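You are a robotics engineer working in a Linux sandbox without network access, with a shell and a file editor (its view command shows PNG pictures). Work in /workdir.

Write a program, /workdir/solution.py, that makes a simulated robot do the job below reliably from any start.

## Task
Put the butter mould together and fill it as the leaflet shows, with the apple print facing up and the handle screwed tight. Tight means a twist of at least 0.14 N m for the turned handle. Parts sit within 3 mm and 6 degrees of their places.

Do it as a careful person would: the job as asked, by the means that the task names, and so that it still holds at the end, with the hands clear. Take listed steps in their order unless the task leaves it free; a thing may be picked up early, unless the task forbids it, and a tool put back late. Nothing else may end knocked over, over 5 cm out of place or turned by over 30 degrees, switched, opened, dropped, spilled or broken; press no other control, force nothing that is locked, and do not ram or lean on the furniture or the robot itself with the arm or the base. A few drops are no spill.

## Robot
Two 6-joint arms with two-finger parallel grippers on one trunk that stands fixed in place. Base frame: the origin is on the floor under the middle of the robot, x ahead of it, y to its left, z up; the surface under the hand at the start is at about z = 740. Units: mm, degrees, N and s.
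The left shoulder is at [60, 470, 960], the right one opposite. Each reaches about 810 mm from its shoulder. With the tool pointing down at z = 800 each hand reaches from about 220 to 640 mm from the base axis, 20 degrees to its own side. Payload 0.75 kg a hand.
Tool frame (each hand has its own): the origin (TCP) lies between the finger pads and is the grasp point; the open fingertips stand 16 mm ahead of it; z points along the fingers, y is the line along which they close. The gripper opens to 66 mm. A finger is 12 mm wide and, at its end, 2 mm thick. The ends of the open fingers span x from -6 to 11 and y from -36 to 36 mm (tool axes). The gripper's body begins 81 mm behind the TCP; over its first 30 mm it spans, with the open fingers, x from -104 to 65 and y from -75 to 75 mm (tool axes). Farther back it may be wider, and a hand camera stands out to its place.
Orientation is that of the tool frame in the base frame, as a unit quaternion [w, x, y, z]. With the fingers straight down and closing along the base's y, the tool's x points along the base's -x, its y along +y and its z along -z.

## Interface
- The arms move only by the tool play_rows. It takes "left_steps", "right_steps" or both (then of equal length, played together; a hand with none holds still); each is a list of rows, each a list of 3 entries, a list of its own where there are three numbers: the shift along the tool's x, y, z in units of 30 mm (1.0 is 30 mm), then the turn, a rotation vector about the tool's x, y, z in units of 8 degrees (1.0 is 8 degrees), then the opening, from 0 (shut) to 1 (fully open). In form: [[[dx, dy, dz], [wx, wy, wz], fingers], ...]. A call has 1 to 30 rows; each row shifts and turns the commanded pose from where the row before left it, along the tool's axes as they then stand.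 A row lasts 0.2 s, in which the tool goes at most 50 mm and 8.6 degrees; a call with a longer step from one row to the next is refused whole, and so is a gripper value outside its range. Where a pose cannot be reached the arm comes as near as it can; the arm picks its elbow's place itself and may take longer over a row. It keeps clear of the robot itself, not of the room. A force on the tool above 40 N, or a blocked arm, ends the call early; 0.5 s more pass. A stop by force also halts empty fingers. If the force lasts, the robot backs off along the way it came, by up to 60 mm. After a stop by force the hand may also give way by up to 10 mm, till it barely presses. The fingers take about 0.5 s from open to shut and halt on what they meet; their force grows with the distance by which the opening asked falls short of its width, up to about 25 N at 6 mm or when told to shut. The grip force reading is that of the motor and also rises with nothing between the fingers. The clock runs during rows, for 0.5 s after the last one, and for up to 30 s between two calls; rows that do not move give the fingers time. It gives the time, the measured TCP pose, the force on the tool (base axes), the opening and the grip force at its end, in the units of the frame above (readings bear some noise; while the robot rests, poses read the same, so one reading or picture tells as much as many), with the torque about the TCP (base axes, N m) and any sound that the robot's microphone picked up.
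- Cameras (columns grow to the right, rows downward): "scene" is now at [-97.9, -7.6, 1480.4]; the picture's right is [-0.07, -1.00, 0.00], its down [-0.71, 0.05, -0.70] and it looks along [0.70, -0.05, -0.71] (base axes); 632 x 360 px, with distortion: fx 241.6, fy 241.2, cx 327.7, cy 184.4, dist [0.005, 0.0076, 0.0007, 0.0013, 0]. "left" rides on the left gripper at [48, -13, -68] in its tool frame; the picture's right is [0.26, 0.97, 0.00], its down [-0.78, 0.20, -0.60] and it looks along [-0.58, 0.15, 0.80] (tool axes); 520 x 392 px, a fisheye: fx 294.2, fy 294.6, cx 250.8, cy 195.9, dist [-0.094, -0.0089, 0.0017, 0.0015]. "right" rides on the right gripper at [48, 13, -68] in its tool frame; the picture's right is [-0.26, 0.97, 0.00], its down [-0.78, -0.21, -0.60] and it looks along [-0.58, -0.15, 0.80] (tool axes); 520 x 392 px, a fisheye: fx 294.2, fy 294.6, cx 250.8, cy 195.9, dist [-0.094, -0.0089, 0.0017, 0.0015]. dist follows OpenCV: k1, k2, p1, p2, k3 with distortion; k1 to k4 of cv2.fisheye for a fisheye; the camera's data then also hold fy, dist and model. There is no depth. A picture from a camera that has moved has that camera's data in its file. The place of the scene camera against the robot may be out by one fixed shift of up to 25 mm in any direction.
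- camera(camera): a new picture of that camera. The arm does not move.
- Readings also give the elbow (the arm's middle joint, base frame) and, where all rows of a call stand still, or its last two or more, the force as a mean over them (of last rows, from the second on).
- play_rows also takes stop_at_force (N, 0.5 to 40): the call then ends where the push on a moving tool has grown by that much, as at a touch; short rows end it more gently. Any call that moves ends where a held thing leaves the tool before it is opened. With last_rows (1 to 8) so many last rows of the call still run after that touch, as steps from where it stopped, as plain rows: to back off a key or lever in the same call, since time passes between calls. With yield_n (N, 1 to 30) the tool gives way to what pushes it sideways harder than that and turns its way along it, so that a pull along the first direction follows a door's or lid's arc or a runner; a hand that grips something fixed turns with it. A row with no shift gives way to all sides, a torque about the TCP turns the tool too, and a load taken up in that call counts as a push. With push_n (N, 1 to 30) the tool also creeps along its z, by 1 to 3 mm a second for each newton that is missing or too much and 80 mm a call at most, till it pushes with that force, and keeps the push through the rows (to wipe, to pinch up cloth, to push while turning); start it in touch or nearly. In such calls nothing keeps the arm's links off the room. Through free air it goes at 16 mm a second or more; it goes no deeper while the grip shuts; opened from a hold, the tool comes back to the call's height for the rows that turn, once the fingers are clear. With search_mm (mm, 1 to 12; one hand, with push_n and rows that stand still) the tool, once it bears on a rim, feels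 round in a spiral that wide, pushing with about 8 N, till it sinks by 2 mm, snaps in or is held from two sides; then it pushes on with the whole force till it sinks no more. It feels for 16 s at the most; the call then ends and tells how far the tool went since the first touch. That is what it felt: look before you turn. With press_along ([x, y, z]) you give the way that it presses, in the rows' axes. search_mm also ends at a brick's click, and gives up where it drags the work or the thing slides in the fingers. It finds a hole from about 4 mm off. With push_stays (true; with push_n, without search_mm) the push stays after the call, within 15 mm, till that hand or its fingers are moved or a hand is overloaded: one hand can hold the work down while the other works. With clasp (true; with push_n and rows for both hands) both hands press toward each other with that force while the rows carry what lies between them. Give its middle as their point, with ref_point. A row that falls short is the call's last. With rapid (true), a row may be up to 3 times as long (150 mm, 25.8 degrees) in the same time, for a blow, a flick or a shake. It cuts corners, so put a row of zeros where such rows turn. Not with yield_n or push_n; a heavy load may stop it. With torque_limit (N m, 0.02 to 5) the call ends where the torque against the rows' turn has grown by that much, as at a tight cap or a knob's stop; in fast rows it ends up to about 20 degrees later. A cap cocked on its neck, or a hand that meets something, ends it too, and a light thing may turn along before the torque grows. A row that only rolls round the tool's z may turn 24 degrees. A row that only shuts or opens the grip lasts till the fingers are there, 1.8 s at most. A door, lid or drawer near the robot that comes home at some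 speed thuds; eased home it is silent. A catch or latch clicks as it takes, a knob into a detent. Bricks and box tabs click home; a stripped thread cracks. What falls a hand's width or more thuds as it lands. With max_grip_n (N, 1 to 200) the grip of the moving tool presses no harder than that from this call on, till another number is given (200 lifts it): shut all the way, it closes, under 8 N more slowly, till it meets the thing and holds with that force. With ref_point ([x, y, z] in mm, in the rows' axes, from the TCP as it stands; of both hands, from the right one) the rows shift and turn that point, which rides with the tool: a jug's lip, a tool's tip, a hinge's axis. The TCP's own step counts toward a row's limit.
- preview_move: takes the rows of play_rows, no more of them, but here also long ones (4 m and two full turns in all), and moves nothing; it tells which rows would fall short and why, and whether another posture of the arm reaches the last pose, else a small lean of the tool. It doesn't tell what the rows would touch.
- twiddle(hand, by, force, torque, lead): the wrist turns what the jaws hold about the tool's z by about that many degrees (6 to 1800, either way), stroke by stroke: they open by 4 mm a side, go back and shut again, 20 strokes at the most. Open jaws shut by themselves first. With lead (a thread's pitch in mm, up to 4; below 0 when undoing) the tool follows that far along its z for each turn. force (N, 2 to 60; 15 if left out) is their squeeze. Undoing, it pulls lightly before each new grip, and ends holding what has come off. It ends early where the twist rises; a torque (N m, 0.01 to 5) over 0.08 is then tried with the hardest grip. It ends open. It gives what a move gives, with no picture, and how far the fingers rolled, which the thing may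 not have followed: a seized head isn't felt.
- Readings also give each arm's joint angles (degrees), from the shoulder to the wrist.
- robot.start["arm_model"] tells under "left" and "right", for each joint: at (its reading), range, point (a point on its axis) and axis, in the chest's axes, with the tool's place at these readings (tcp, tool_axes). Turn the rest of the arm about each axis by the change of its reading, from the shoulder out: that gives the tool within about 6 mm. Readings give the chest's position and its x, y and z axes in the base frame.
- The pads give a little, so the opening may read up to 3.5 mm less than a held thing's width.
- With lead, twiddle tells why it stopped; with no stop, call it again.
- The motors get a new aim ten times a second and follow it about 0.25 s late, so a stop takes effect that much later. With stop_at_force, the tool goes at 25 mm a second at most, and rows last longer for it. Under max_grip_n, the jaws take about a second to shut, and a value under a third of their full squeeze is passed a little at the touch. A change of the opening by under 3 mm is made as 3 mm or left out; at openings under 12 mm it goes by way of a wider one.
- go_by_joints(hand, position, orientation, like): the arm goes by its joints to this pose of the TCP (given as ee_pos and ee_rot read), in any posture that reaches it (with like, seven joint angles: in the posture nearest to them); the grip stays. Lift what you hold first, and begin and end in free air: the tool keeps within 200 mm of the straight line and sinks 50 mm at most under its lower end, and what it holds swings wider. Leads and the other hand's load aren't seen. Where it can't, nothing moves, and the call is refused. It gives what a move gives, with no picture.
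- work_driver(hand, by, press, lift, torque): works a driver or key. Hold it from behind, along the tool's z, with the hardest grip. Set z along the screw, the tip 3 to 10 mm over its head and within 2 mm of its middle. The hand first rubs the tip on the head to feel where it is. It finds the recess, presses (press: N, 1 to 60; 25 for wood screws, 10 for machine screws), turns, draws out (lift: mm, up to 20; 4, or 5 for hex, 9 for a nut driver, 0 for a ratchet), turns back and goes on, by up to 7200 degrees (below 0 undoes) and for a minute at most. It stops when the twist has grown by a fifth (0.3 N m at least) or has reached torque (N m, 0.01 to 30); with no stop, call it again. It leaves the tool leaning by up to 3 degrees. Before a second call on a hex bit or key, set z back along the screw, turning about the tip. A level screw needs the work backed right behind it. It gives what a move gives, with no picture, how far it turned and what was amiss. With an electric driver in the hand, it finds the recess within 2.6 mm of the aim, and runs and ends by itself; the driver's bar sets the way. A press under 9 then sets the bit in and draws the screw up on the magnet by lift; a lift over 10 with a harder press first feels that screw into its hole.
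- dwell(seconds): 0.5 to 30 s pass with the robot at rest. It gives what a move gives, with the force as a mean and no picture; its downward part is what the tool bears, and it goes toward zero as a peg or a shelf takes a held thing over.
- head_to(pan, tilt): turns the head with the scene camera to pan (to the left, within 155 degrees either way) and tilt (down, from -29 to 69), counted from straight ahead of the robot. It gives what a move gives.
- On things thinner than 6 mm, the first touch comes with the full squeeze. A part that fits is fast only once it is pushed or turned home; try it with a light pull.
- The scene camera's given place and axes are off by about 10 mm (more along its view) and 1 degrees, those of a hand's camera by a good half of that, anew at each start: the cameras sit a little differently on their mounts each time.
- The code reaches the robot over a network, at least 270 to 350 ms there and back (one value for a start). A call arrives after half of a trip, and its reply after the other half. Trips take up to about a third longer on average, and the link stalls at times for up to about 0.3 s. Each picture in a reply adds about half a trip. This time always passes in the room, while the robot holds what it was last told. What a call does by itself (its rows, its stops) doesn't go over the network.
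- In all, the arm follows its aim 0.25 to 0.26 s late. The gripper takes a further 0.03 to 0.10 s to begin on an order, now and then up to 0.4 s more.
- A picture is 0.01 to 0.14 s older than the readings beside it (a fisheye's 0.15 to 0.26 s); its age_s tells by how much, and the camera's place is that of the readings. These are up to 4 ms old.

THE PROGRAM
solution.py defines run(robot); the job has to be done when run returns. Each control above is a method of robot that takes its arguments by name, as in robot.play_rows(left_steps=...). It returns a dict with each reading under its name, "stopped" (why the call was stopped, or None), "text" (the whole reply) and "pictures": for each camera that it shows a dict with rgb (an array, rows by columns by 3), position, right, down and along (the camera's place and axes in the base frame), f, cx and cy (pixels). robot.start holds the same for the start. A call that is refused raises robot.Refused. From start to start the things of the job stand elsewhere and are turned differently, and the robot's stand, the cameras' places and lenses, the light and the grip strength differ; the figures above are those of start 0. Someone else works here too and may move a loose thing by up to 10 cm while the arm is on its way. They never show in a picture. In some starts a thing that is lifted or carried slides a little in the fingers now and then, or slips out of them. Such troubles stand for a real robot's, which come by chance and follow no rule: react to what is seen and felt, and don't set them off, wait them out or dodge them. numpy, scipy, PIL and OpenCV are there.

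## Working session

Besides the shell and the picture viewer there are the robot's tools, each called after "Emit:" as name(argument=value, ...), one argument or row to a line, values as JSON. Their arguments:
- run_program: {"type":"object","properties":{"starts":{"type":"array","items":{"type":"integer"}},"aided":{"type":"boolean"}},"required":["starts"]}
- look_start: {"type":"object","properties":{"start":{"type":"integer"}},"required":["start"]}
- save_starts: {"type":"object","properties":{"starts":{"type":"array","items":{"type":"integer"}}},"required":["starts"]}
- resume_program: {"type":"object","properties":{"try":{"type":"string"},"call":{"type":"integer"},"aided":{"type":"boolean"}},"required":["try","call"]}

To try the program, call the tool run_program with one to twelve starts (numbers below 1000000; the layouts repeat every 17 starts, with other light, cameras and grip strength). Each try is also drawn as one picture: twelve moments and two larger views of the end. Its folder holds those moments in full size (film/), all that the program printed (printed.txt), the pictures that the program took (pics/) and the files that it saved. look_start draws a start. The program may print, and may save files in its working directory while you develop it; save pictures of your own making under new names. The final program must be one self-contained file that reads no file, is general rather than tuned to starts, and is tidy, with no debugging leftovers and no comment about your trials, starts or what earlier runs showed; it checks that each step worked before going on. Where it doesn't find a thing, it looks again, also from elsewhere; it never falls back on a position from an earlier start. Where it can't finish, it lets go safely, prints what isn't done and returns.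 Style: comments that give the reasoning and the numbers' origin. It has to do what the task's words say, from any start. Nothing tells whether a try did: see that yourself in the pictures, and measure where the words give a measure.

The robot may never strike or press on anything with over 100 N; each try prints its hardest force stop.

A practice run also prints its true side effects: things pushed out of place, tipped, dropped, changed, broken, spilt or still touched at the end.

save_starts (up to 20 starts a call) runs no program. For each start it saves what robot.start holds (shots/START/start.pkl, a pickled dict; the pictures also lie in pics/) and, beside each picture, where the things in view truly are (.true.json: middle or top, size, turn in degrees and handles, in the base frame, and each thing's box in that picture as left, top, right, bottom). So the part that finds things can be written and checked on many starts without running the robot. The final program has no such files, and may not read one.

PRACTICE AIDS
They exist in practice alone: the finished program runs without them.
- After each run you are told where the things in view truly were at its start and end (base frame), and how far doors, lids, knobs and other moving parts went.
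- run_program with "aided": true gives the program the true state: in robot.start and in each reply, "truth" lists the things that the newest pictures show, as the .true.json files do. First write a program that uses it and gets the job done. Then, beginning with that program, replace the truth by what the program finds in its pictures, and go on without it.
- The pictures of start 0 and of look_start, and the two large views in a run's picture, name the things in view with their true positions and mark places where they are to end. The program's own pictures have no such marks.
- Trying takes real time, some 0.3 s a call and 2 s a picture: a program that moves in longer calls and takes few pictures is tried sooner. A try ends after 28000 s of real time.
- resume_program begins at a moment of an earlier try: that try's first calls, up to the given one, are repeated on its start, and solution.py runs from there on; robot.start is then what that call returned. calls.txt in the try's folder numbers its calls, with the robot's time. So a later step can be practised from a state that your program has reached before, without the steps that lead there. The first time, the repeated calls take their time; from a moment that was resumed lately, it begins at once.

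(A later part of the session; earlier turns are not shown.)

Emit:
run_program(
  starts=[243,256,247,219,224,225,228,231,233,235,236],
)

```text
start 243: the program ran to its end; ended at 1704 s after 506 calls; force stops 0; side effects: none; picture: runs/068_start243/film.png
truly, at the start (base frame, mm): mould base middle [434.0, 87.0, 756.0], turned 129.0 degrees; apple print board middle [656.0, 431.0, 746.0], turned 88.0 degrees; grooved side middle [533.0, 359.0, 786.0], turned -95.0 degrees; end board middle [541.0, -102.0, 781.0], turned -7.0 degrees; mould clamp middle [725.0, -333.0, 759.0], turned -173.0 degrees; grooved side middle [589.0, 354.0, 786.0], turned 85.0 degrees; end board middle [592.0, -108.0, 781.0], turned -7.0 degrees; mould clamp middle [586.0, -230.0, 759.0], turned 153.0 degrees; butter block middle [440.0, -175.0, 769.0], turned -142.0 degrees; pressing board middle [305.0, 395.0, 755.0], turned -15.0 degrees; turned handle middle [457.0, -315.0, 757.0], turned 68.0 degrees; butter slate middle [452.0, -131.0, 743.0], turned -79.0 degrees; short rack middle [566.0, -105.0, 750.0], turned -97.0 degrees; long rack middle [561.0, 356.0, 750.0], turned -95.0 degrees
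truly, at the end (base frame, mm): mould base middle [284.0, -25.0, 756.0], turned 105.0 degrees; grooved side middle [319.0, -16.0, 792.0], turned 105.0 degrees; end board middle [270.0, 30.0, 797.0], turned -76.0 degrees; mould clamp middle [266.0, 47.0, 824.0], turned -75.0 degrees; grooved side middle [250.0, -34.0, 792.0], turned -75.0 degrees; end board middle [299.0, -80.0, 797.0], turned -75.0 degrees; mould clamp middle [304.0, -96.0, 824.0], turned 105.0 degrees; pressing board middle [284.0, -24.0, 835.0], turned -77.0 degrees; turned handle middle [284.0, -24.0, 857.0], turned -70.0 degrees
The mould is put together and filled, and its handle is tight.

start 256: the program ran to its end; ended at 1782 s after 542 calls; force stops 0; side effects: none; picture: runs/068_start256/film.png
truly, at the start (base frame, mm): mould base middle [437.0, 31.0, 756.0], turned 19.0 degrees; apple print board middle [381.0, 293.0, 746.0], turned 98.0 degrees; grooved side middle [500.0, 330.0, 786.0], turned -105.0 degrees; end board middle [594.0, -162.0, 781.0], turned 22.0 degrees; mould clamp middle [596.0, 86.0, 759.0], turned 178.0 degrees; grooved side middle [554.0, 315.0, 786.0], turned 75.0 degrees; end board middle [642.0, -142.0, 781.0], turned 22.0 degrees; mould clamp middle [246.0, -108.0, 759.0], turned 134.0 degrees; butter block middle [741.0, -382.0, 762.0], turned -139.0 degrees; pressing board middle [394.0, 482.0, 755.0], turned -42.0 degrees; turned handle middle [364.0, -219.0, 757.0], turned -16.0 degrees; butter slate middle [445.0, -170.0, 743.0], turned -90.0 degrees; long rack middle [527.0, 322.0, 750.0], turned -105.0 degrees
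truly, at the end (base frame, mm): mould base middle [330.0, 27.0, 756.0], turned -15.0 degrees; grooved side middle [321.0, -8.0, 792.0], turned -15.0 degrees; end board middle [275.0, 40.0, 797.0], turned -15.0 degrees; mould clamp middle [403.0, 7.0, 824.0], turned 165.0 degrees; grooved side middle [340.0, 61.0, 792.0], turned 165.0 degrees; end board middle [385.0, 11.0, 797.0], turned -15.0 degrees; mould clamp middle [259.0, 45.0, 824.0], turned 165.0 degrees; pressing board middle [330.0, 26.0, 835.0], turned 163.0 degrees; turned handle middle [330.0, 26.0, 857.0], turned -16.0 degrees
Mishap: stopped in row 7 (left hand): the held thing left the tool; the commanded pose is now the measured one. Looking again.
The mould is put together and filled, and its handle is tight.

start 247: the program ran to its end; ended at 1854 s after 556 calls; force stops 0; side effects: none; picture: runs/068_start247/film.png
truly, at the start (base frame, mm): mould base middle [552.0, 60.0, 756.0], turned -87.0 degrees; apple print board middle [287.0, 219.0, 746.0], turned -94.0 degrees; grooved side middle [502.0, 346.0, 786.0], turned -123.0 degrees; end board middle [610.0, -139.0, 781.0], turned -11.0 degrees; mould clamp middle [395.0, -377.0, 759.0], turned -128.0 degrees; grooved side middle [549.0, 315.0, 786.0], turned 57.0 degrees; end board middle [661.0, -148.0, 781.0], turned -11.0 degrees; mould clamp middle [742.0, -282.0, 759.0], turned -42.0 degrees; butter block middle [409.0, 129.0, 762.0], turned -58.0 degrees; pressing board middle [287.0, 436.0, 755.0], turned 30.0 degrees; turned handle middle [548.0, -133.0, 757.0], turned -123.0 degrees; long rack middle [525.0, 330.0, 750.0], turned -123.0 degrees; butter slate middle [445.0, -170.0, 743.0], turned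 -90.0 degrees
truly, at the end (base frame, mm): mould base middle [332.0, -9.0, 756.0], turned -45.0 degrees; grooved side middle [359.0, 17.0, 792.0], turned 134.0 degrees; end board middle [373.0, -49.0, 797.0], turned -46.0 degrees; mould clamp middle [385.0, -61.0, 824.0], turned 134.0 degrees; grooved side middle [307.0, -33.0, 792.0], turned -46.0 degrees; end board middle [293.0, 32.0, 797.0], turned -46.0 degrees; mould clamp middle [282.0, 45.0, 824.0], turned -46.0 degrees; pressing board middle [333.0, -7.0, 835.0], turned 132.0 degrees; turned handle middle [333.0, -7.0, 857.0], turned 125.0 degrees
The mould is put together and filled, and its handle is tight.

start 219: the program ran to its end; ended at 1950 s after 567 calls; force stops 0; side effects: none; picture: runs/068_start219/film.png
truly, at the start (base frame, mm): mould base middle [488.0, 69.0, 756.0], turned -88.0 degrees; apple print board middle [632.0, 210.0, 746.0], turned -5.0 degrees; grooved side middle [588.0, 354.0, 786.0], turned -92.0 degrees; end board middle [530.0, -111.0, 781.0], turned -3.0 degrees; mould clamp middle [592.0, -226.0, 759.0], turned -22.0 degrees; grooved side middle [644.0, 352.0, 786.0], turned 88.0 degrees; end board middle [582.0, -113.0, 781.0], turned -3.0 degrees; mould clamp middle [477.0, -364.0, 759.0], turned -74.0 degrees; butter block middle [312.0, -28.0, 762.0], turned -172.0 degrees; pressing board middle [333.0, 415.0, 755.0], turned -100.0 degrees; turned handle middle [650.0, -330.0, 757.0], turned -50.0 degrees; butter slate middle [445.0, -170.0, 743.0], turned -90.0 degrees; short rack middle [556.0, -112.0, 750.0], turned -93.0 degrees; long rack middle [616.0, 353.0, 750.0], turned -92.0 degrees
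truly, at the end (base frame, mm): mould base middle [335.0, -4.0, 756.0], turned -45.0 degrees; apple print board middle [335.0, -4.0, 770.0], turned -45.0 degrees; grooved side middle [310.0, -29.0, 792.0], turned -45.0 degrees; end board middle [376.0, -44.0, 797.0], turned -45.0 degrees; mould clamp middle [387.0, -57.0, 824.0], turned -45.0 degrees; grooved side middle [361.0, 21.0, 792.0], turned 135.0 degrees; end board middle [296.0, 37.0, 797.0], turned -45.0 degrees; mould clamp middle [283.0, 49.0, 824.0], turned -45.0 degrees; pressing board middle [336.0, -2.0, 835.0], turned 135.0 degrees; turned handle middle [336.0, -2.0, 857.0], turned -45.0 degrees
Mishap: the base is not where it was. Looking again.
Mishap: the print is not where it was. Looking again.
The mould is put together and filled, and its handle is tight.

start 224: the program ran to its end; ended at 1758 s after 518 calls; force stops 0; side effects: none; picture: runs/068_start224/film.png
truly, at the start (base frame, mm): mould base middle [370.0, 253.0, 756.0], turned 21.0 degrees; apple print board middle [551.0, 85.0, 746.0], turned 37.0 degrees; grooved side middle [554.0, 326.0, 786.0], turned -89.0 degrees; end board middle [535.0, -19.0, 781.0], turned -11.0 degrees; mould clamp middle [526.0, -262.0, 759.0], turned 173.0 degrees; grooved side middle [610.0, 327.0, 786.0], turned 91.0 degrees; end board middle [586.0, -29.0, 781.0], turned -11.0 degrees; mould clamp middle [605.0, -275.0, 759.0], turned -13.0 degrees; butter block middle [455.0, -332.0, 762.0], turned 89.0 degrees; pressing board middle [483.0, 482.0, 755.0], turned 104.0 degrees; turned handle middle [608.0, -121.0, 757.0], turned 170.0 degrees; butter slate middle [445.0, -170.0, 743.0], turned -90.0 degrees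; short rack middle [560.0, -24.0, 750.0], turned -101.0 degrees; long rack middle [582.0, 327.0, 750.0], turned -89.0 degrees
truly, at the end (base frame, mm): mould base middle [337.0, -9.0, 756.0], turned 167.0 degrees; grooved side middle [329.0, -44.0, 792.0], turned -14.0 degrees; end board middle [282.0, 5.0, 797.0], turned -14.0 degrees; mould clamp middle [410.0, -26.0, 824.0], turned 166.0 degrees; grooved side middle [346.0, 26.0, 792.0], turned 166.0 degrees; end board middle [393.0, -22.0, 797.0], turned -14.0 degrees; mould clamp middle [266.0, 9.0, 824.0], turned -14.0 degrees; pressing board middle [338.0, -9.0, 835.0], turned 164.0 degrees; turned handle middle [338.0, -9.0, 857.0], turned 177.0 degrees
Mishap: the base is not where it was. Looking again.
Mishap: stopped in row 10 (left hand): the held thing left the tool; the commanded pose is now the measured one. Looking again.
The mould is put together and filled, and its handle is tight.

start 225: the program ran to its end; ended at 1609 s after 481 calls; force stops 0; side effects: none; picture: runs/068_start225/film.png
truly, at the start (base frame, mm): mould base middle [374.0, 115.0, 756.0], turned 38.0 degrees; apple print board middle [436.0, 331.0, 746.0], turned 19.0 degrees; grooved side middle [559.0, 313.0, 786.0], turned -107.0 degrees; end board middle [569.0, -162.0, 781.0], turned -9.0 degrees; mould clamp middle [604.0, -282.0, 759.0], turned -179.0 degrees; grooved side middle [612.0, 297.0, 786.0], turned 73.0 degrees; end board middle [620.0, -170.0, 781.0], turned -9.0 degrees; mould clamp middle [570.0, 24.0, 759.0], turned 131.0 degrees; butter block middle [249.0, -219.0, 762.0], turned 20.0 degrees; pressing board middle [439.0, 455.0, 755.0], turned 47.0 degrees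; turned handle middle [734.0, -342.0, 757.0], turned 97.0 degrees; butter slate middle [445.0, -170.0, 743.0], turned -90.0 degrees; long rack middle [586.0, 305.0, 750.0], turned -107.0 degrees; short rack middle [595.0, -166.0, 750.0], turned -99.0 degrees
truly, at the end (base frame, mm): mould base middle [330.0, -5.0, 756.0], turned 180.0 degrees; grooved side middle [330.0, -41.0, 792.0], turned -1.0 degrees; end board middle [274.0, -5.0, 797.0], turned 179.0 degrees; mould clamp middle [257.0, -4.0, 824.0], turned 179.0 degrees; grooved side middle [331.0, 31.0, 792.0], turned 179.0 degrees; end board middle [388.0, -6.0, 797.0], turned -1.0 degrees; mould clamp middle [405.0, -5.0, 824.0], turned 179.0 degrees; butter block middle [333.0, -4.0, 798.0], turned -179.0 degrees; pressing board middle [331.0, -5.0, 835.0], turned 177.0 degrees; turned handle middle [331.0, -5.0, 857.0], turned -166.0 degrees
The mould is put together and filled, and its handle is tight.

start 228: the program ran to its end; ended at 1705 s after 518 calls; force stops 0; side effects: none; picture: runs/068_start228/film.png
truly, at the start (base frame, mm): mould base middle [457.0, 144.0, 756.0], turned -99.0 degrees; apple print board middle [321.0, 310.0, 746.0], turned -87.0 degrees; grooved side middle [573.0, 309.0, 786.0], turned -90.0 degrees; end board middle [563.0, -101.0, 781.0], turned 7.0 degrees; mould clamp middle [603.0, 51.0, 759.0], turned -168.0 degrees; grooved side middle [629.0, 308.0, 786.0], turned 90.0 degrees; end board middle [614.0, -95.0, 781.0], turned 7.0 degrees; mould clamp middle [711.0, -225.0, 759.0], turned -119.0 degrees; butter block middle [433.0, -209.0, 762.0], turned -80.0 degrees; pressing board middle [728.0, 398.0, 755.0], turned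 18.0 degrees; turned handle middle [449.0, -316.0, 757.0], turned 92.0 degrees; butter slate middle [445.0, -70.0, 743.0], turned -90.0 degrees
truly, at the end (base frame, mm): mould base middle [306.0, -53.0, 756.0], turned -107.0 degrees; grooved side middle [271.0, -43.0, 792.0], turned -107.0 degrees; end board middle [323.0, 2.0, 797.0], turned -107.0 degrees; mould clamp middle [327.0, 18.0, 824.0], turned -107.0 degrees; grooved side middle [340.0, -64.0, 792.0], turned 73.0 degrees; end board middle [289.0, -108.0, 797.0], turned -107.0 degrees; mould clamp middle [284.0, -124.0, 824.0], turned 73.0 degrees; pressing board middle [306.0, -52.0, 835.0], turned -109.0 degrees; turned handle middle [306.0, -52.0, 857.0], turned -100.0 degrees
Mishap: the press is not where it was. Looking again.
The mould is put together and filled, and its handle is tight.

start 231: the program ran to its end; ended at 2023 s after 606 calls; force stops 0; side effects: none; picture: runs/068_start231/film.png
truly, at the start (base frame, mm): mould base middle [541.0, 56.0, 756.0], turned 86.0 degrees; apple print board middle [365.0, 60.0, 746.0], turned -70.0 degrees; grooved side middle [524.0, 318.0, 786.0], turned -89.0 degrees; end board middle [622.0, -138.0, 781.0], turned -3.0 degrees; mould clamp middle [447.0, -394.0, 759.0], turned -60.0 degrees; grooved side middle [580.0, 318.0, 786.0], turned 91.0 degrees; end board middle [674.0, -140.0, 781.0], turned -3.0 degrees; mould clamp middle [421.0, -290.0, 759.0], turned -122.0 degrees; butter block middle [410.0, -121.0, 768.0], turned 158.0 degrees; pressing board middle [385.0, 284.0, 755.0], turned 67.0 degrees; turned handle middle [545.0, -294.0, 757.0], turned -112.0 degrees; butter slate middle [450.0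, -150.0, 743.0], turned -110.0 degrees
truly, at the end (base frame, mm): mould base middle [288.0, -77.0, 756.0], turned 104.0 degrees; grooved side middle [323.0, -68.0, 792.0], turned 103.0 degrees; end board middle [275.0, -21.0, 797.0], turned -77.0 degrees; mould clamp middle [271.0, -4.0, 824.0], turned -77.0 degrees; grooved side middle [253.0, -84.0, 792.0], turned -77.0 degrees; end board middle [301.0, -131.0, 797.0], turned 103.0 degrees; mould clamp middle [305.0, -148.0, 824.0], turned 103.0 degrees; butter block middle [288.0, -77.0, 798.0], turned 104.0 degrees; pressing board middle [288.0, -75.0, 835.0], turned 101.0 degrees; turned handle middle [288.0, -75.0, 857.0], turned 118.0 degrees
Mishap: stopped in row 7 (right hand): the held thing left the tool; the commanded pose is now the measured one. Looking again.
The mould is put together and filled, and its handle is tight.

start 233: the program ran to its end; ended at 1946 s after 586 calls; force stops 0; side effects: none; picture: runs/068_start233/film.png
truly, at the start (base frame, mm): mould base middle [487.0, 41.0, 756.0], turned -92.0 degrees; apple print board middle [339.0, 181.0, 746.0], turned 78.0 degrees; grooved side middle [570.0, 269.0, 786.0], turned -57.0 degrees; end board middle [630.0, -121.0, 781.0], turned -12.0 degrees; mould clamp middle [386.0, -363.0, 759.0], turned 138.0 degrees; grooved side middle [617.0, 299.0, 786.0], turned 123.0 degrees; end board middle [681.0, -132.0, 781.0], turned -12.0 degrees; mould clamp middle [633.0, 48.0, 759.0], turned -72.0 degrees; butter block middle [311.0, 13.0, 762.0], turned -157.0 degrees; pressing board middle [423.0, 414.0, 755.0], turned 84.0 degrees; turned handle middle [576.0, -290.0, 757.0], turned 105.0 degrees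; butter slate middle [445.0, -170.0, 743.0], turned -90.0 degrees; long rack middle [593.0, 284.0, 750.0], turned -57.0 degrees; short rack middle [655.0, -127.0, 750.0], turned -102.0 degrees
truly, at the end (base frame, mm): mould base middle [318.0, 0.0, 756.0], turned 0.0 degrees; apple print board middle [318.0, 0.0, 770.0], turned 180.0 degrees; grooved side middle [318.0, -36.0, 792.0], turned 0.0 degrees; end board middle [262.0, 1.0, 797.0], turned 0.0 degrees; mould clamp middle [245.0, 1.0, 824.0], turned 180.0 degrees; grooved side middle [318.0, 36.0, 792.0], turned 180.0 degrees; end board middle [376.0, 0.0, 797.0], turned 0.0 degrees; mould clamp middle [392.0, 0.0, 824.0], turned 180.0 degrees; pressing board middle [319.0, 1.0, 835.0], turned 178.0 degrees; turned handle middle [319.0, 1.0, 857.0], turned -177.0 degrees
Mishap: stopped in row 7 (left hand): the held thing left the tool; the commanded pose is now the measured one. Looking again.
The mould is put together and filled, and its handle is tight.

start 235: the program ran to its end; ended at 1784 s after 532 calls; force stops 0; side effects: none; picture: runs/068_start235/film.png
truly, at the start (base frame, mm): mould base middle [517.0, 34.0, 756.0], turned 164.0 degrees; apple print board middle [457.0, 332.0, 746.0], turned -63.0 degrees; grooved side middle [585.0, 245.0, 786.0], turned -70.0 degrees; end board middle [632.0, -193.0, 781.0], turned -32.0 degrees; mould clamp middle [582.0, -338.0, 759.0], turned 70.0 degrees; grooved side middle [637.0, 264.0, 786.0], turned 110.0 degrees; end board middle [676.0, -220.0, 781.0], turned -32.0 degrees; mould clamp middle [303.0, -179.0, 759.0], turned -168.0 degrees; butter block middle [470.0, -190.0, 769.0], turned -164.0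 degrees; pressing board middle [289.0, 317.0, 755.0], turned -140.0 degrees; turned handle middle [419.0, -416.0, 757.0], turned -166.0 degrees; butter slate middle [466.0, -151.0, 743.0], turned -107.0 degrees; long rack middle [611.0, 254.0, 750.0], turned -70.0 degrees; short rack middle [654.0, -206.0, 750.0], turned -122.0 degrees
truly, at the end (base frame, mm): mould base middle [330.0, -11.0, 756.0], turned 150.0 degrees; grooved side middle [313.0, -42.0, 792.0], turned -31.0 degrees; end board middle [380.0, -40.0, 797.0], turned -30.0 degrees; mould clamp middle [394.0, -49.0, 824.0], turned 149.0 degrees; grooved side middle [349.0, 20.0, 792.0], turned 149.0 degrees; end board middle [282.0, 18.0, 797.0], turned -30.0 degrees; mould clamp middle [267.0, 27.0, 824.0], turned -31.0 degrees; pressing board middle [331.0, -11.0, 835.0], turned -33.0 degrees; turned handle middle [331.0, -11.0, 857.0], turned 153.0 degrees
Mishap: the print is not where it was. Looking again.
Mishap: stopped in row 5 (right hand): the held thing left the tool; the commanded pose is now the measured one. Looking again.
The mould is put together and filled, and its handle is tight.

start 236: the program ran to its end; ended at 2038 s after 592 calls; force stops 1, the hardest at 40 N; side effects: none; picture: runs/068_start236/film.png
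truly, at the start (base frame, mm): mould base middle [488.0, 69.0, 756.0], turned -88.0 degrees; apple print board middle [632.0, 210.0, 746.0], turned -5.0 degrees; grooved side middle [588.0, 354.0, 786.0], turned -92.0 degrees; end board middle [530.0, -111.0, 781.0], turned -3.0 degrees; mould clamp middle [592.0, -226.0, 759.0], turned -22.0 degrees; grooved side middle [644.0, 352.0, 786.0], turned 88.0 degrees; end board middle [582.0, -113.0, 781.0], turned -3.0 degrees; mould clamp middle [477.0, -364.0, 759.0], turned -74.0 degrees; butter block middle [312.0, -28.0, 762.0], turned -172.0 degrees; pressing board middle [333.0, 415.0, 755.0], turned -100.0 degrees; turned handle middle [650.0, -330.0, 757.0], turned -50.0 degrees; butter slate middle [445.0, -170.0, 743.0], turned -90.0 degrees; short rack middle [556.0, -112.0, 750.0], turned -93.0 degrees; long rack middle [616.0, 353.0, 750.0], turned -92.0 degrees
truly, at the end (base frame, mm): mould base middle [303.0, -25.0, 756.0], turned -75.0 degrees; grooved side middle [268.0, -34.0, 792.0], turned -75.0 degrees; end board middle [317.0, -80.0, 797.0], turned 104.0 degrees; mould clamp middle [322.0, -96.0, 824.0], turned -75.0 degrees; grooved side middle [338.0, -16.0, 792.0], turned 105.0 degrees; end board middle [289.0, 30.0, 797.0], turned -75.0 degrees; mould clamp middle [283.0, 47.0, 824.0], turned -75.0 degrees; butter block middle [303.0, -25.0, 798.0], turned -75.0 degrees; pressing board middle [302.0, -26.0, 835.0], turned 103.0 degrees; turned handle middle [302.0, -26.0, 857.0], turned -66.0 degrees
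Mishap: stopped in row 3 (left hand): the held thing left the tool; the commanded pose is now the measured one. Looking again.
Mishap: stopped in row 1 (right hand): the held thing left the tool; the commanded pose is now the measured one. Looking again.
The mould is put together and filled, and its handle is tight.
```

```bash
cd /workdir; cp solution.py tmp/solution_068.py; rm -rf tmp/src_bak14; cp -r src tmp/src_bak14; md5sum solution.py; cat /tmp/m2.py | head -40; ls runs/068_start236; grep -n -i "stopped\|force" runs/068_start236/calls.txt | grep -v stop_at | head -20; tail -3 runs/068_start236/calls.txt | cut -c1-300
```

```text
3d6fd1341da74fb8637576b5cb90fbc9  solution.py
import numpy as np
D={226:[('base',280,-47,756,90),('side',317,-47,792,90),('end',282,11,797,-91),('clamp',281,28,824,90),('side',245,-46,792,-90),('end',281,-103,797,-91),('clamp',280,-121,824,90),('press',281,-46,835,88),('handle',281,-46,857,0)],
216:[('base',328,2,756,0),('side',329,-34,792,0),('end',273,2,797,0),('clamp',403,3,824,0),('side',328,38,792,180),('end',386,3,797,0),('clamp',255,2,824,180),('press',329,3,835,178),('handle',329,3,857,0)],
223:[('base',319,-14,756,-59),('side',350,4,792,120),('end',348,-63,797,120),('clamp',356,-77,824,-60),('side',288,-31,792,-60),('end',291,36,797,-60),('clamp',282,50,824,120),('press',319,-13,835,-62),('handle',319,-13,857,0)],
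227:[('base',381,-36,756,135),('side',356,-62,792,-46),('end',342,4,797,-45),('clamp',434,-90,824,135),('side',407,-11,792,134),('end',421,-77,797,-45),('clamp',330,16,824,-46),('butter',383,-36,798,-45),('press',382,-37,835,-48),('handle',382,-37,857,0)],
229:[('base',325,-21,756,-44),('print',325,-21,770,-44),('side',299,-47,792,-44),('end',365,-61,797,135),('clamp',272,30,824,136),('side',350,4,792,136),('end',284,18,797,-44),('clamp',377,-73,824,136),('butter',325,-21,798,136),('press',324,-21,835,-46),('handle',324,-21,857,0)],
230:[('base',339,-8,756,-46),('side',365,17,792,133),('end',379,-49,797,-47),('clamp',390,-62,824,-47),('side',313,-32,792,-47),('end',300,34,797,-47),('clamp',289,46,824,-47),('press',340,-8,835,131),('handle',340,-8,857,0)],
237:[('base',328,-14,756,-31),('side',309,-44,792,-32),('end',377,-43,797,-32),('clamp',265,26,824,148),('side',347,17,792,148),('end',280,16,797,-32),('clamp',391,-53,824,-32),('press',329,-14,835,-34),('handle',329,-14,857,0)],
238:[('base',330,-14,756,148),('print',329,-14,770,148),('side',311,-44,792,-32),('end',379,-44,797,-32),('clamp',392,-53,824,-32),('side',350,16,792,148),('end',282,17,797,148),('clamp',268,26,824,148),('press',331,-14,835,145),('handle',331,-14,857,0)],
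239:[('base',337,9,756,-29),('side',320,-23,792,-29),('end',288,35,797,-29),('clamp',271,43,824,151),('side',354,39,792,151),('end',387,-20,797,-29),('clamp',401,-28,824,-29),('butter',335,8,798,151),('press',337,7,835,149),('handle',337,7,857,0)],
249:[('base',307,-8,756,104),('side',342,0,792,104),('end',321,-64,797,-77),('clamp',324,-80,824,-76),('side',272,-17,792,-76),('end',294,47,797,-77),('clamp',289,64,824,-76),('press',306,-8,835,-78),('handle',306,-8,857,0)],
251:[('base',283,-40,756,-89),('side',319,-39,792,90),('end',283,18,797,-89),('clamp',283,-113,824,-90),('side',247,-40,792,-90),('end',284,-96,797,90),('clamp',283,34,824,-90),('press',283,-39,835,-92),('handle',283,-39,857,0)]}
N={'side':(0,35.8),'end':(56.9,0),'clamp':(74.35,0)}
for s,L in D.items():
    _,bx,by,_,a=L[0];c,n=np.cos(np.radians(a)),np.sin(np.radians(a));w=[]
    for k,x,y,z,t in L[1:]:
        u=np.abs([c*(x-bx)+n*(y-by),-n*(x-bx)+c*(y-by)]);w.append((round(float(np.linalg.norm(u-N.get(k,(0,0)))),1),k,0 if k=='handle' else abs((t-a+90)%180-90)))
    print(s,max(w)[:2],max(v[2] for v in w))
calls.txt
film
film.png
pics
printed.txt
solution.py
590 2028.5 s camera
591 2036.5 s play_rows
592 2037.7 s play_rows
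```

View /workdir/runs/068_start236/film.png

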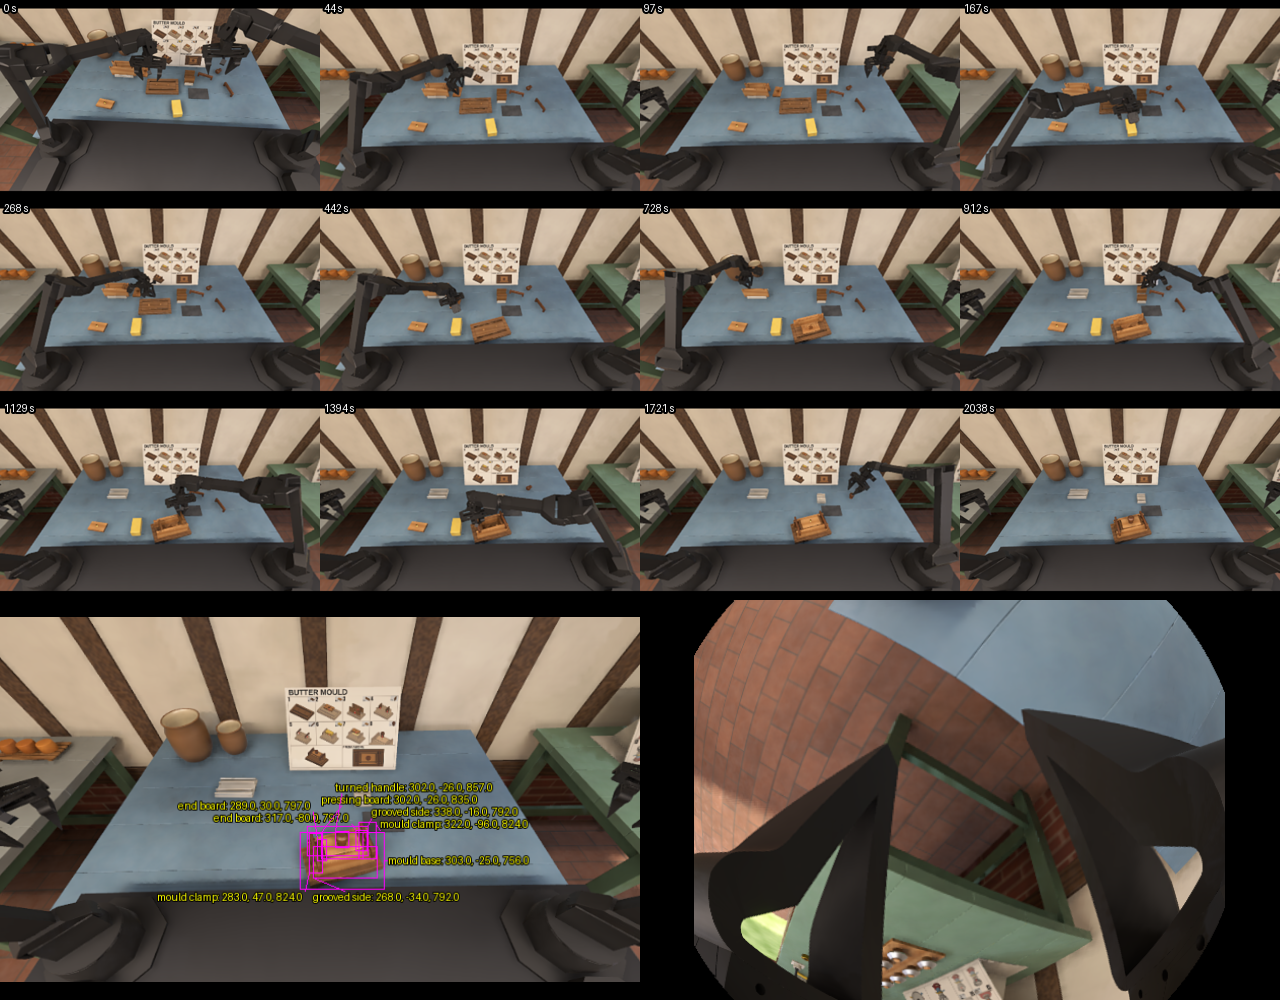

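```bash
cd /workdir; cat > /tmp/m3.py <<'E'
import numpy as np
D={243:[('base',284,-25,756,105),('side',319,-16,792,105),('end',270,30,797,-76),('clamp',266,47,824,-75),('side',250,-34,792,-75),('end',299,-80,797,-75),('clamp',304,-96,824,105),('press',284,-24,835,-77),('handle',284,-24,857,0)],
256:[('base',330,27,756,-15),('side',321,-8,792,-15),('end',275,40,797,-15),('clamp',403,7,824,165),('side',340,61,792,165),('end',385,11,797,-15),('clamp',259,45,824,165),('press',330,26,835,163),('handle',330,26,857,0)],
247:[('base',332,-9,756,-45),('side',359,17,792,134),('end',373,-49,797,-46),('clamp',385,-61,824,134),('side',307,-33,792,-46),('end',293,32,797,-46),('clamp',282,45,824,-46),('press',333,-7,835,132),('handle',333,-7,857,0)],
219:[('base',335,-4,756,-45),('print',335,-4,770,-45),('side',310,-29,792,-45),('end',376,-44,797,-45),('clamp',387,-57,824,-45),('side',361,21,792,135),('end',296,37,797,-45),('clamp',283,49,824,-45),('press',336,-2,835,135),('handle',336,-2,857,0)],
224:[('base',337,-9,756,167),('side',329,-44,792,-14),('end',282,5,797,-14),('clamp',410,-26,824,166),('side',346,26,792,166),('end',393,-22,797,-14),('clamp',266,9,824,-14),('press',338,-9,835,164),('handle',338,-9,857,0)],
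225:[('base',330,-5,756,180),('side',330,-41,792,-1),('end',274,-5,797,179),('clamp',257,-4,824,179),('side',331,31,792,179),('end',388,-6,797,-1),('clamp',405,-5,824,179),('butter',333,-4,798,-179),('press',331,-5,835,177),('handle',331,-5,857,0)],
228:[('base',306,-53,756,-107),('side',271,-43,792,-107),('end',323,2,797,-107),('clamp',327,18,824,-107),('side',340,-64,792,73),('end',289,-108,797,-107),('clamp',284,-124,824,73),('press',306,-52,835,-109),('handle',306,-52,857,0)],
231:[('base',288,-77,756,104),('side',323,-68,792,103),('end',275,-21,797,-77),('clamp',271,-4,824,-77),('side',253,-84,792,-77),('end',301,-131,797,103),('clamp',305,-148,824,103),('butter',288,-77,798,104),('press',288,-75,835,101),('handle',288,-75,857,0)],
233:[('base',318,0,756,0),('print',318,0,770,180),('side',318,-36,792,0),('end',262,1,797,0),('clamp',245,1,824,180),('side',318,36,792,180),('end',376,0,797,0),('clamp',392,0,824,180),('press',319,1,835,178),('handle',319,1,857,0)],
235:[('base',330,-11,756,150),('side',313,-42,792,-31),('end',380,-40,797,-30),('clamp',394,-49,824,149),('side',349,20,792,149),('end',282,18,797,-30),('clamp',267,27,824,-31),('press',331,-11,835,-33),('handle',331,-11,857,0)],
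236:[('base',303,-25,756,-75),('side',268,-34,792,-75),('end',317,-80,797,104),('clamp',322,-96,824,-75),('side',338,-16,792,105),('end',289,30,797,-75),('clamp',283,47,824,-75),('butter',303,-25,798,-75),('press',302,-26,835,103),('handle',302,-26,857,0)]}
N={'side':(0,35.8),'end':(56.9,0),'clamp':(74.35,0)}
for s,L in D.items():
    _,bx,by,_,a=L[0];c,n=np.cos(np.radians(a)),np.sin(np.radians(a));w=[]
    for k,x,y,z,t in L[1:]:
        u=np.abs([c*(x-bx)+n*(y-by),-n*(x-bx)+c*(y-by)]);w.append((round(float(np.linalg.norm(u-N.get(k,(0,0)))),1),k,0 if k=='handle' else abs((t-a+90)%180-90)))
    print(s,max(w)[:2],max(v[2] for v in w))
E
python /tmp/m3.py; awk '{print $4,$5,$6,$7,$8}' runs/068_start236/calls.txt | sort | uniq -c; ls runs/068_start236/pics | wc -l; ls runs/068_start236/pics | head -5; ls runs/068_start236/film; df -h /workdir | tail -1
```

```text
243 (1.3, 'clamp') 2
256 (1.7, 'end') 2
247 (2.9, 'clamp') 3
219 (2.2, 'press') 0
224 (1.9, 'clamp') 3
225 (3.2, 'butter') 3
228 (1.0, 'press') 2
231 (2.0, 'press') 3
233 (1.7, 'clamp') 2
235 (1.6, 'clamp') 3
236 (1.4, 'press') 2
    171 camera    
      1 head_to    
    420 play_rows    
348
000_left.json
000_left.png
000_right.json
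000_right.png
000_scene.json
00_0s.png
01_44s.png
02_97s.png
03_167s.png
04_268s.png
05_442s.png
06_728s.png
07_912s.png
08_1129s.png
09_1394s.png
10_1721s.png
11_2038s.png
/dev/vda        252G  7.9G   74G  10% /
```

```bash
cd /workdir; cat src/f_arm.py
```

```text
# -------------------------------------------------------------------- motion

def read_pose(reply, side):
    w, x, y, z = reply[side + "_ee_rot"]
    return pose(Rotation.from_quat([x, y, z, w]).as_matrix(), reply[side + "_ee_pos"])


def between(A, B, n):
    """n poses on the straight way from A to B, the last one B."""
    turning, shares = unstep(inv(A) @ B)[3:], np.arange(1, n + 1) / n
    return np.array([pose((A @ turn(*turning * t))[:3, :3], A[:3, 3] + t * (B - A)[:3, 3]) for t in shares])


class Arm(Linkage):
    """Drives one arm to true poses.

    Friction lets each joint rest anywhere within a band round its command, which is up to 10 mm at
    the tool. A shake of the command half as wide again as that band hardly moves the arm but takes it
    to the band's middle, to about 0.7 mm. What then still lacks (sag, load) is learnt and added.
    """

    # Half the band of each joint, measured by moving it to and fro: the hand 300 mm out from the shoulder, and 520 mm.
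    BAND_NEAR, BAND_FAR = np.array([[0.16, 0.6, 0.48, 0.24, 0.3, 0.26], [0.16, 0.95, 0.48, 0.24, 0.3, 0.26]])
    SAG_FAR = np.array([0.0, -0.7, 0.0, 0.0, 0.0, 0.0])  # what the command has to add against the arm's weight
    MOST_BIAS = np.array([1.2, 2.5, 2.8, 2.3, 2.3, 2.0])  # the most that load and friction call for in free air
    PHASE = np.array([1, 0, 2, 3, 0, 1])  # in rows, four to a shake; chosen so that the joints do not add up

    def __init__(self, world, robot, side):
        self.robot, self.command = robot, read_pose(robot.start, side)
        super().__init__(world, side, solve_joints(side, self.command))
        self.opening, self.width = 66.0, robot.start[side + "_gripper_width"]
        self.gains = white_balance(robot.start["pictures"][side]["rgb"])
        self.bias, self.lessons = np.zeros(6), 0  # lessons: how often the bias was corrected at this place
        self.adrift = False  # whether the robot's command is known only roughly
        self.parked, self.held, self.grip = False, None, None
        self.balks = 0  # how often its fingers did not get down to a part

    @staticmethod
    def stretch(q):
        """How far out the hand is at joint readings: 0 for near, 1 for far."""
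        upper, lower = np.radians(q[..., 1] + ELBOW_KINK), np.radians(q[..., 1] + q[..., 2])
        return ramp(UPPER_ARM * np.sin(upper) + FOREARM * np.sin(lower), 300, 520)

    def friction(self, path):
        """The band and the sag at each of a path's joint readings."""
        far = self.stretch(path)[:, None]
        return self.BAND_NEAR + far * (self.BAND_FAR - self.BAND_NEAR), far * self.SAG_FAR

    def pose(self):
        return self.tool.pose()

    def call(self, control, **options):
        """Runs one of the robot's controls. Returns why it ended early, if it did."""
        reply = getattr(self.robot, control)(**options)
        for arm in self.world.arms:
            arm.moved_to(solve_joints(arm.side, read_pose(reply, arm.side)))
            arm.width = reply[arm.side + "_gripper_width"]
        self.reply = reply
        why = reply["stopped"] or next((key for key in reply if "out of reach" in key), None)
        if why or "push_n" in options:
            self.command = read_pose(reply, self.side)
            self.adrift = "the commanded pose is now the measured" not in str(why)
        return why

    def repeat(self, count, move=(0, 0, 0), roll=0.0, **options):
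        """Plays one row so many times: a move along the tool's axes and a roll about its z."""
        row = [(np.array(move) / 30).tolist(), [0, 0, roll / 8], self.opening / 66]
        return self.call("play_rows", **{self.side + "_steps": [row] * count}, **options)

    def play(self, commands, pace=1.0, **options):
        """Plays a list of commanded poses as rows."""
        rows, poses = [], []
        for target in commands:
            v = unstep(inv(self.command) @ target)
            n = int(max(norm(v[:3]) / 48, norm(v[3:]) / 8.4) / pace) + 1  # a row's limits
            for T in between(self.command, target, n):
                v, self.command = unstep(inv(self.command) @ T), T
                rows.append([(v[:3] / 30).tolist(), (v[3:] / 8).tolist(), self.opening / 66])
                poses.append(T)
        for i in range(0, len(rows), 30):
            why = self.call("play_rows", **{self.side + "_steps": rows[i:i + 30]}, **options)
            stop = re.match(r"stopped in row (\d+).*force on the tool passed", why or "")
            if stop and pace > 0.1:
                # Far out, friction and load alone can read as 40 N; going on slowly cures that.
                note("FORCE", why[:18], self.side, self.q)
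                return self.play(poses[i + int(stop[1]) - 1:], 0.12 if pace == 1 else 0.06, **options)
            if why:
                raise Trouble(why)

    def follow(self, path, push):
        """Commands a path of joint readings; push is what each row adds against friction, in bands."""
        band, sag = self.friction(path)
        commands = np.clip(path + push * band + sag + self.bias, JOINT_LOW - 4, JOINT_HIGH + 0.3)
        self.play([chain(self.side, q)[0] for q in commands])

    def sweep(self, corners, pace):
        """Goes through joint readings at an even pace (mm a row), easing in and out, since jerks read as forces."""
        corners = [self.q, *corners]
        fine = np.vstack([[self.q]] + [np.linspace(a, b, 13)[1:] for a, b in zip(corners, corners[1:])])
        tips = np.array([chain(self.side, q)[0][:3, 3] for q in fine])
        rows = np.maximum(norm(np.diff(tips, axis=0), axis=1) / pace,
                          (np.abs(np.diff(fine, axis=0)) / [4, 4, 4, 6, 6, 7]).max(1))
        rows = np.r_[0, np.cumsum(rows + 1e-9)]
        n = int(rows[-1]) + 3
        ease = np.minimum(np.minimum(np.arange(1, n + 1), np.arange(n, 0, -1)), 2.5)
        path = np.array([np.interp(np.cumsum(ease) / ease.sum() * rows[-1], rows, c) for c in fine.T]).T
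        path[1:-1] = (path[:-2] + 2 * path[1:-1] + path[2:]) / 4
        self.follow(path, np.clip(np.diff(path, axis=0, prepend=[self.q]) * 5, -1, 1))
        self.lessons = 0

    def travel(self, goal):
        """Goes to joint readings by a clear way."""
        self.sweep(route(self, goal), 10.0 if self.laden() else 16.0 if self.held else 30.0)

    def laden(self):
        return self.held is not None and self.held.kind == "base"

    def line(self, T, pace=4.0, start=None):
        """Goes straight to a true pose, so many mm a row, under a shake that dies away there.
        Returns what the joints lack."""
        start = self.pose() if start is None else start
        v = unstep(inv(start) @ T)
        poses = between(start, T, int(max(norm(v[:3]) / pace, norm(v[3:]) / (0.5 * pace))) + 2)
        path = self.joints_for(np.array([*poses, *[T] * 12]))
        if joint_room(path).min() < min(joint_room(self.q), 0) - 0.1:
            raise Trouble(f"the {self.side} arm cannot reach")
        k, width = np.arange(len(path))[:, None], 0.5 if self.laden() else 1.55
        self.follow(path, width * np.minimum((len(path) - 1 - k) / 14, 1) * np.cos((k + self.PHASE) * np.pi / 2))
        return path[-1] - self.q

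    def track_wander(self):
        """The hand's resting place slowly wanders from the sum of the rows, by several millimetres in all. At full
        stretch that would use up the elbow's bias, so a share of the bias goes into the reckoned command."""
        q = solve_joints(self.side, self.command)
        wrist, unbiased = (chain(self.side, angles)[1][3] for angles in (q, q - self.bias))
        self.command = shift(*0.12 * (unbiased - wrist)) @ self.command
        self.bias = self.bias + solve_joints(self.side, self.command) - q

    def settle(self, T, within=1.5, tries=4):
        """Goes straight to a pose in free air and corrects until it is that near (twice as much in height)."""
        place, bias = np.inf, None
        for _ in range(tries):
            if not self.laden():
                self.track_wander()
            lack, self.lessons = self.line(T), self.lessons + 1
            error = norm((self.pose() - T)[:3, 3] * [1, 1, 0.5])
            if error > 5 and norm(self.pose()[:3, 3] - place) < 2:
                # The hand did not follow the correction: it touches something, and more would only press.
                self.bias = bias
                break
            # A small lack is mostly the shake's own scatter, so it is averaged; a large one is taken nearly whole.
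            place, bias, share = self.pose()[:3, 3], self.bias, 0.85 if error > 2.5 else max(0.85 / self.lessons, 0.35)
            self.bias = np.clip(bias + share * np.clip(lack, -2.5, 2.5), -self.MOST_BIAS, self.MOST_BIAS)
            if self.adrift:
                self.command = chain(self.side, self.q + self.friction(self.q[None])[1][0])[0]
                self.bias, self.lessons, self.adrift = np.zeros(6), 0, False
            if error < within:
                break

    def rise(self, height):
        """Goes straight up; at the end of the arm's reach, up and back."""
        T = shift(z=height) @ self.pose()
        if joint_room(self.joints_for(between(self.pose(), T, 5))).min() > -0.05:
            self.settle(T, 4.0, 2)
        else:
            self.sweep([within_reach(self, T, 0)], 6.0)

    def feel_in(self, force, width):
        """Presses down and feels round in a spiral until the held part sinks into its place."""
        self.repeat(5, push_n=force, search_mm=width, press_along=(-self.command[2, :3]).tolist())
        note("feel", str(self.reply["stopped"])[28:70], self.reply.get(f"the {self.side} tool went since the first touch"))
        self.anchor()

    def anchor(self):
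        """After a push it is not known how deep the command lies; a stop at the lightest touch sets that anew."""
        if self.adrift and not self.repeat(6, -self.command[2, :3], stop_at_force=0.5):
            self.command = read_pose(self.reply, self.side)

    def roll(self, angle, pace, **options):
        """Turns the hand about its own axis, so many degrees a row. Returns why it ended early, if it did."""
        rows = int(abs(angle) / pace) + 1
        for n in [30] * (rows // 30) + [rows % 30] * (rows % 30 > 0):
            self.command = self.command @ turn(z=angle * n / rows)
            why = self.repeat(n, roll=angle / rows, **options)
            if why:
                return why

    def twist(self):
        """The torque with which the held thing resists a roll (N m)."""
        return -np.dot(self.reply[self.side + "_wrist_torque"], read_pose(self.reply, self.side)[:3, 2])

    def set_opening(self, width, **options):
        self.opening = float(np.clip(width, 0, 66))
        self.play([self.command] * 3, **options)

    def picture(self, mask=True):
        picture = Picture(self.robot.camera(camera=self.side)["pictures"][self.side], self.gains, self)
        if mask:
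            self.world.mask_robot(picture)
        return picture
```

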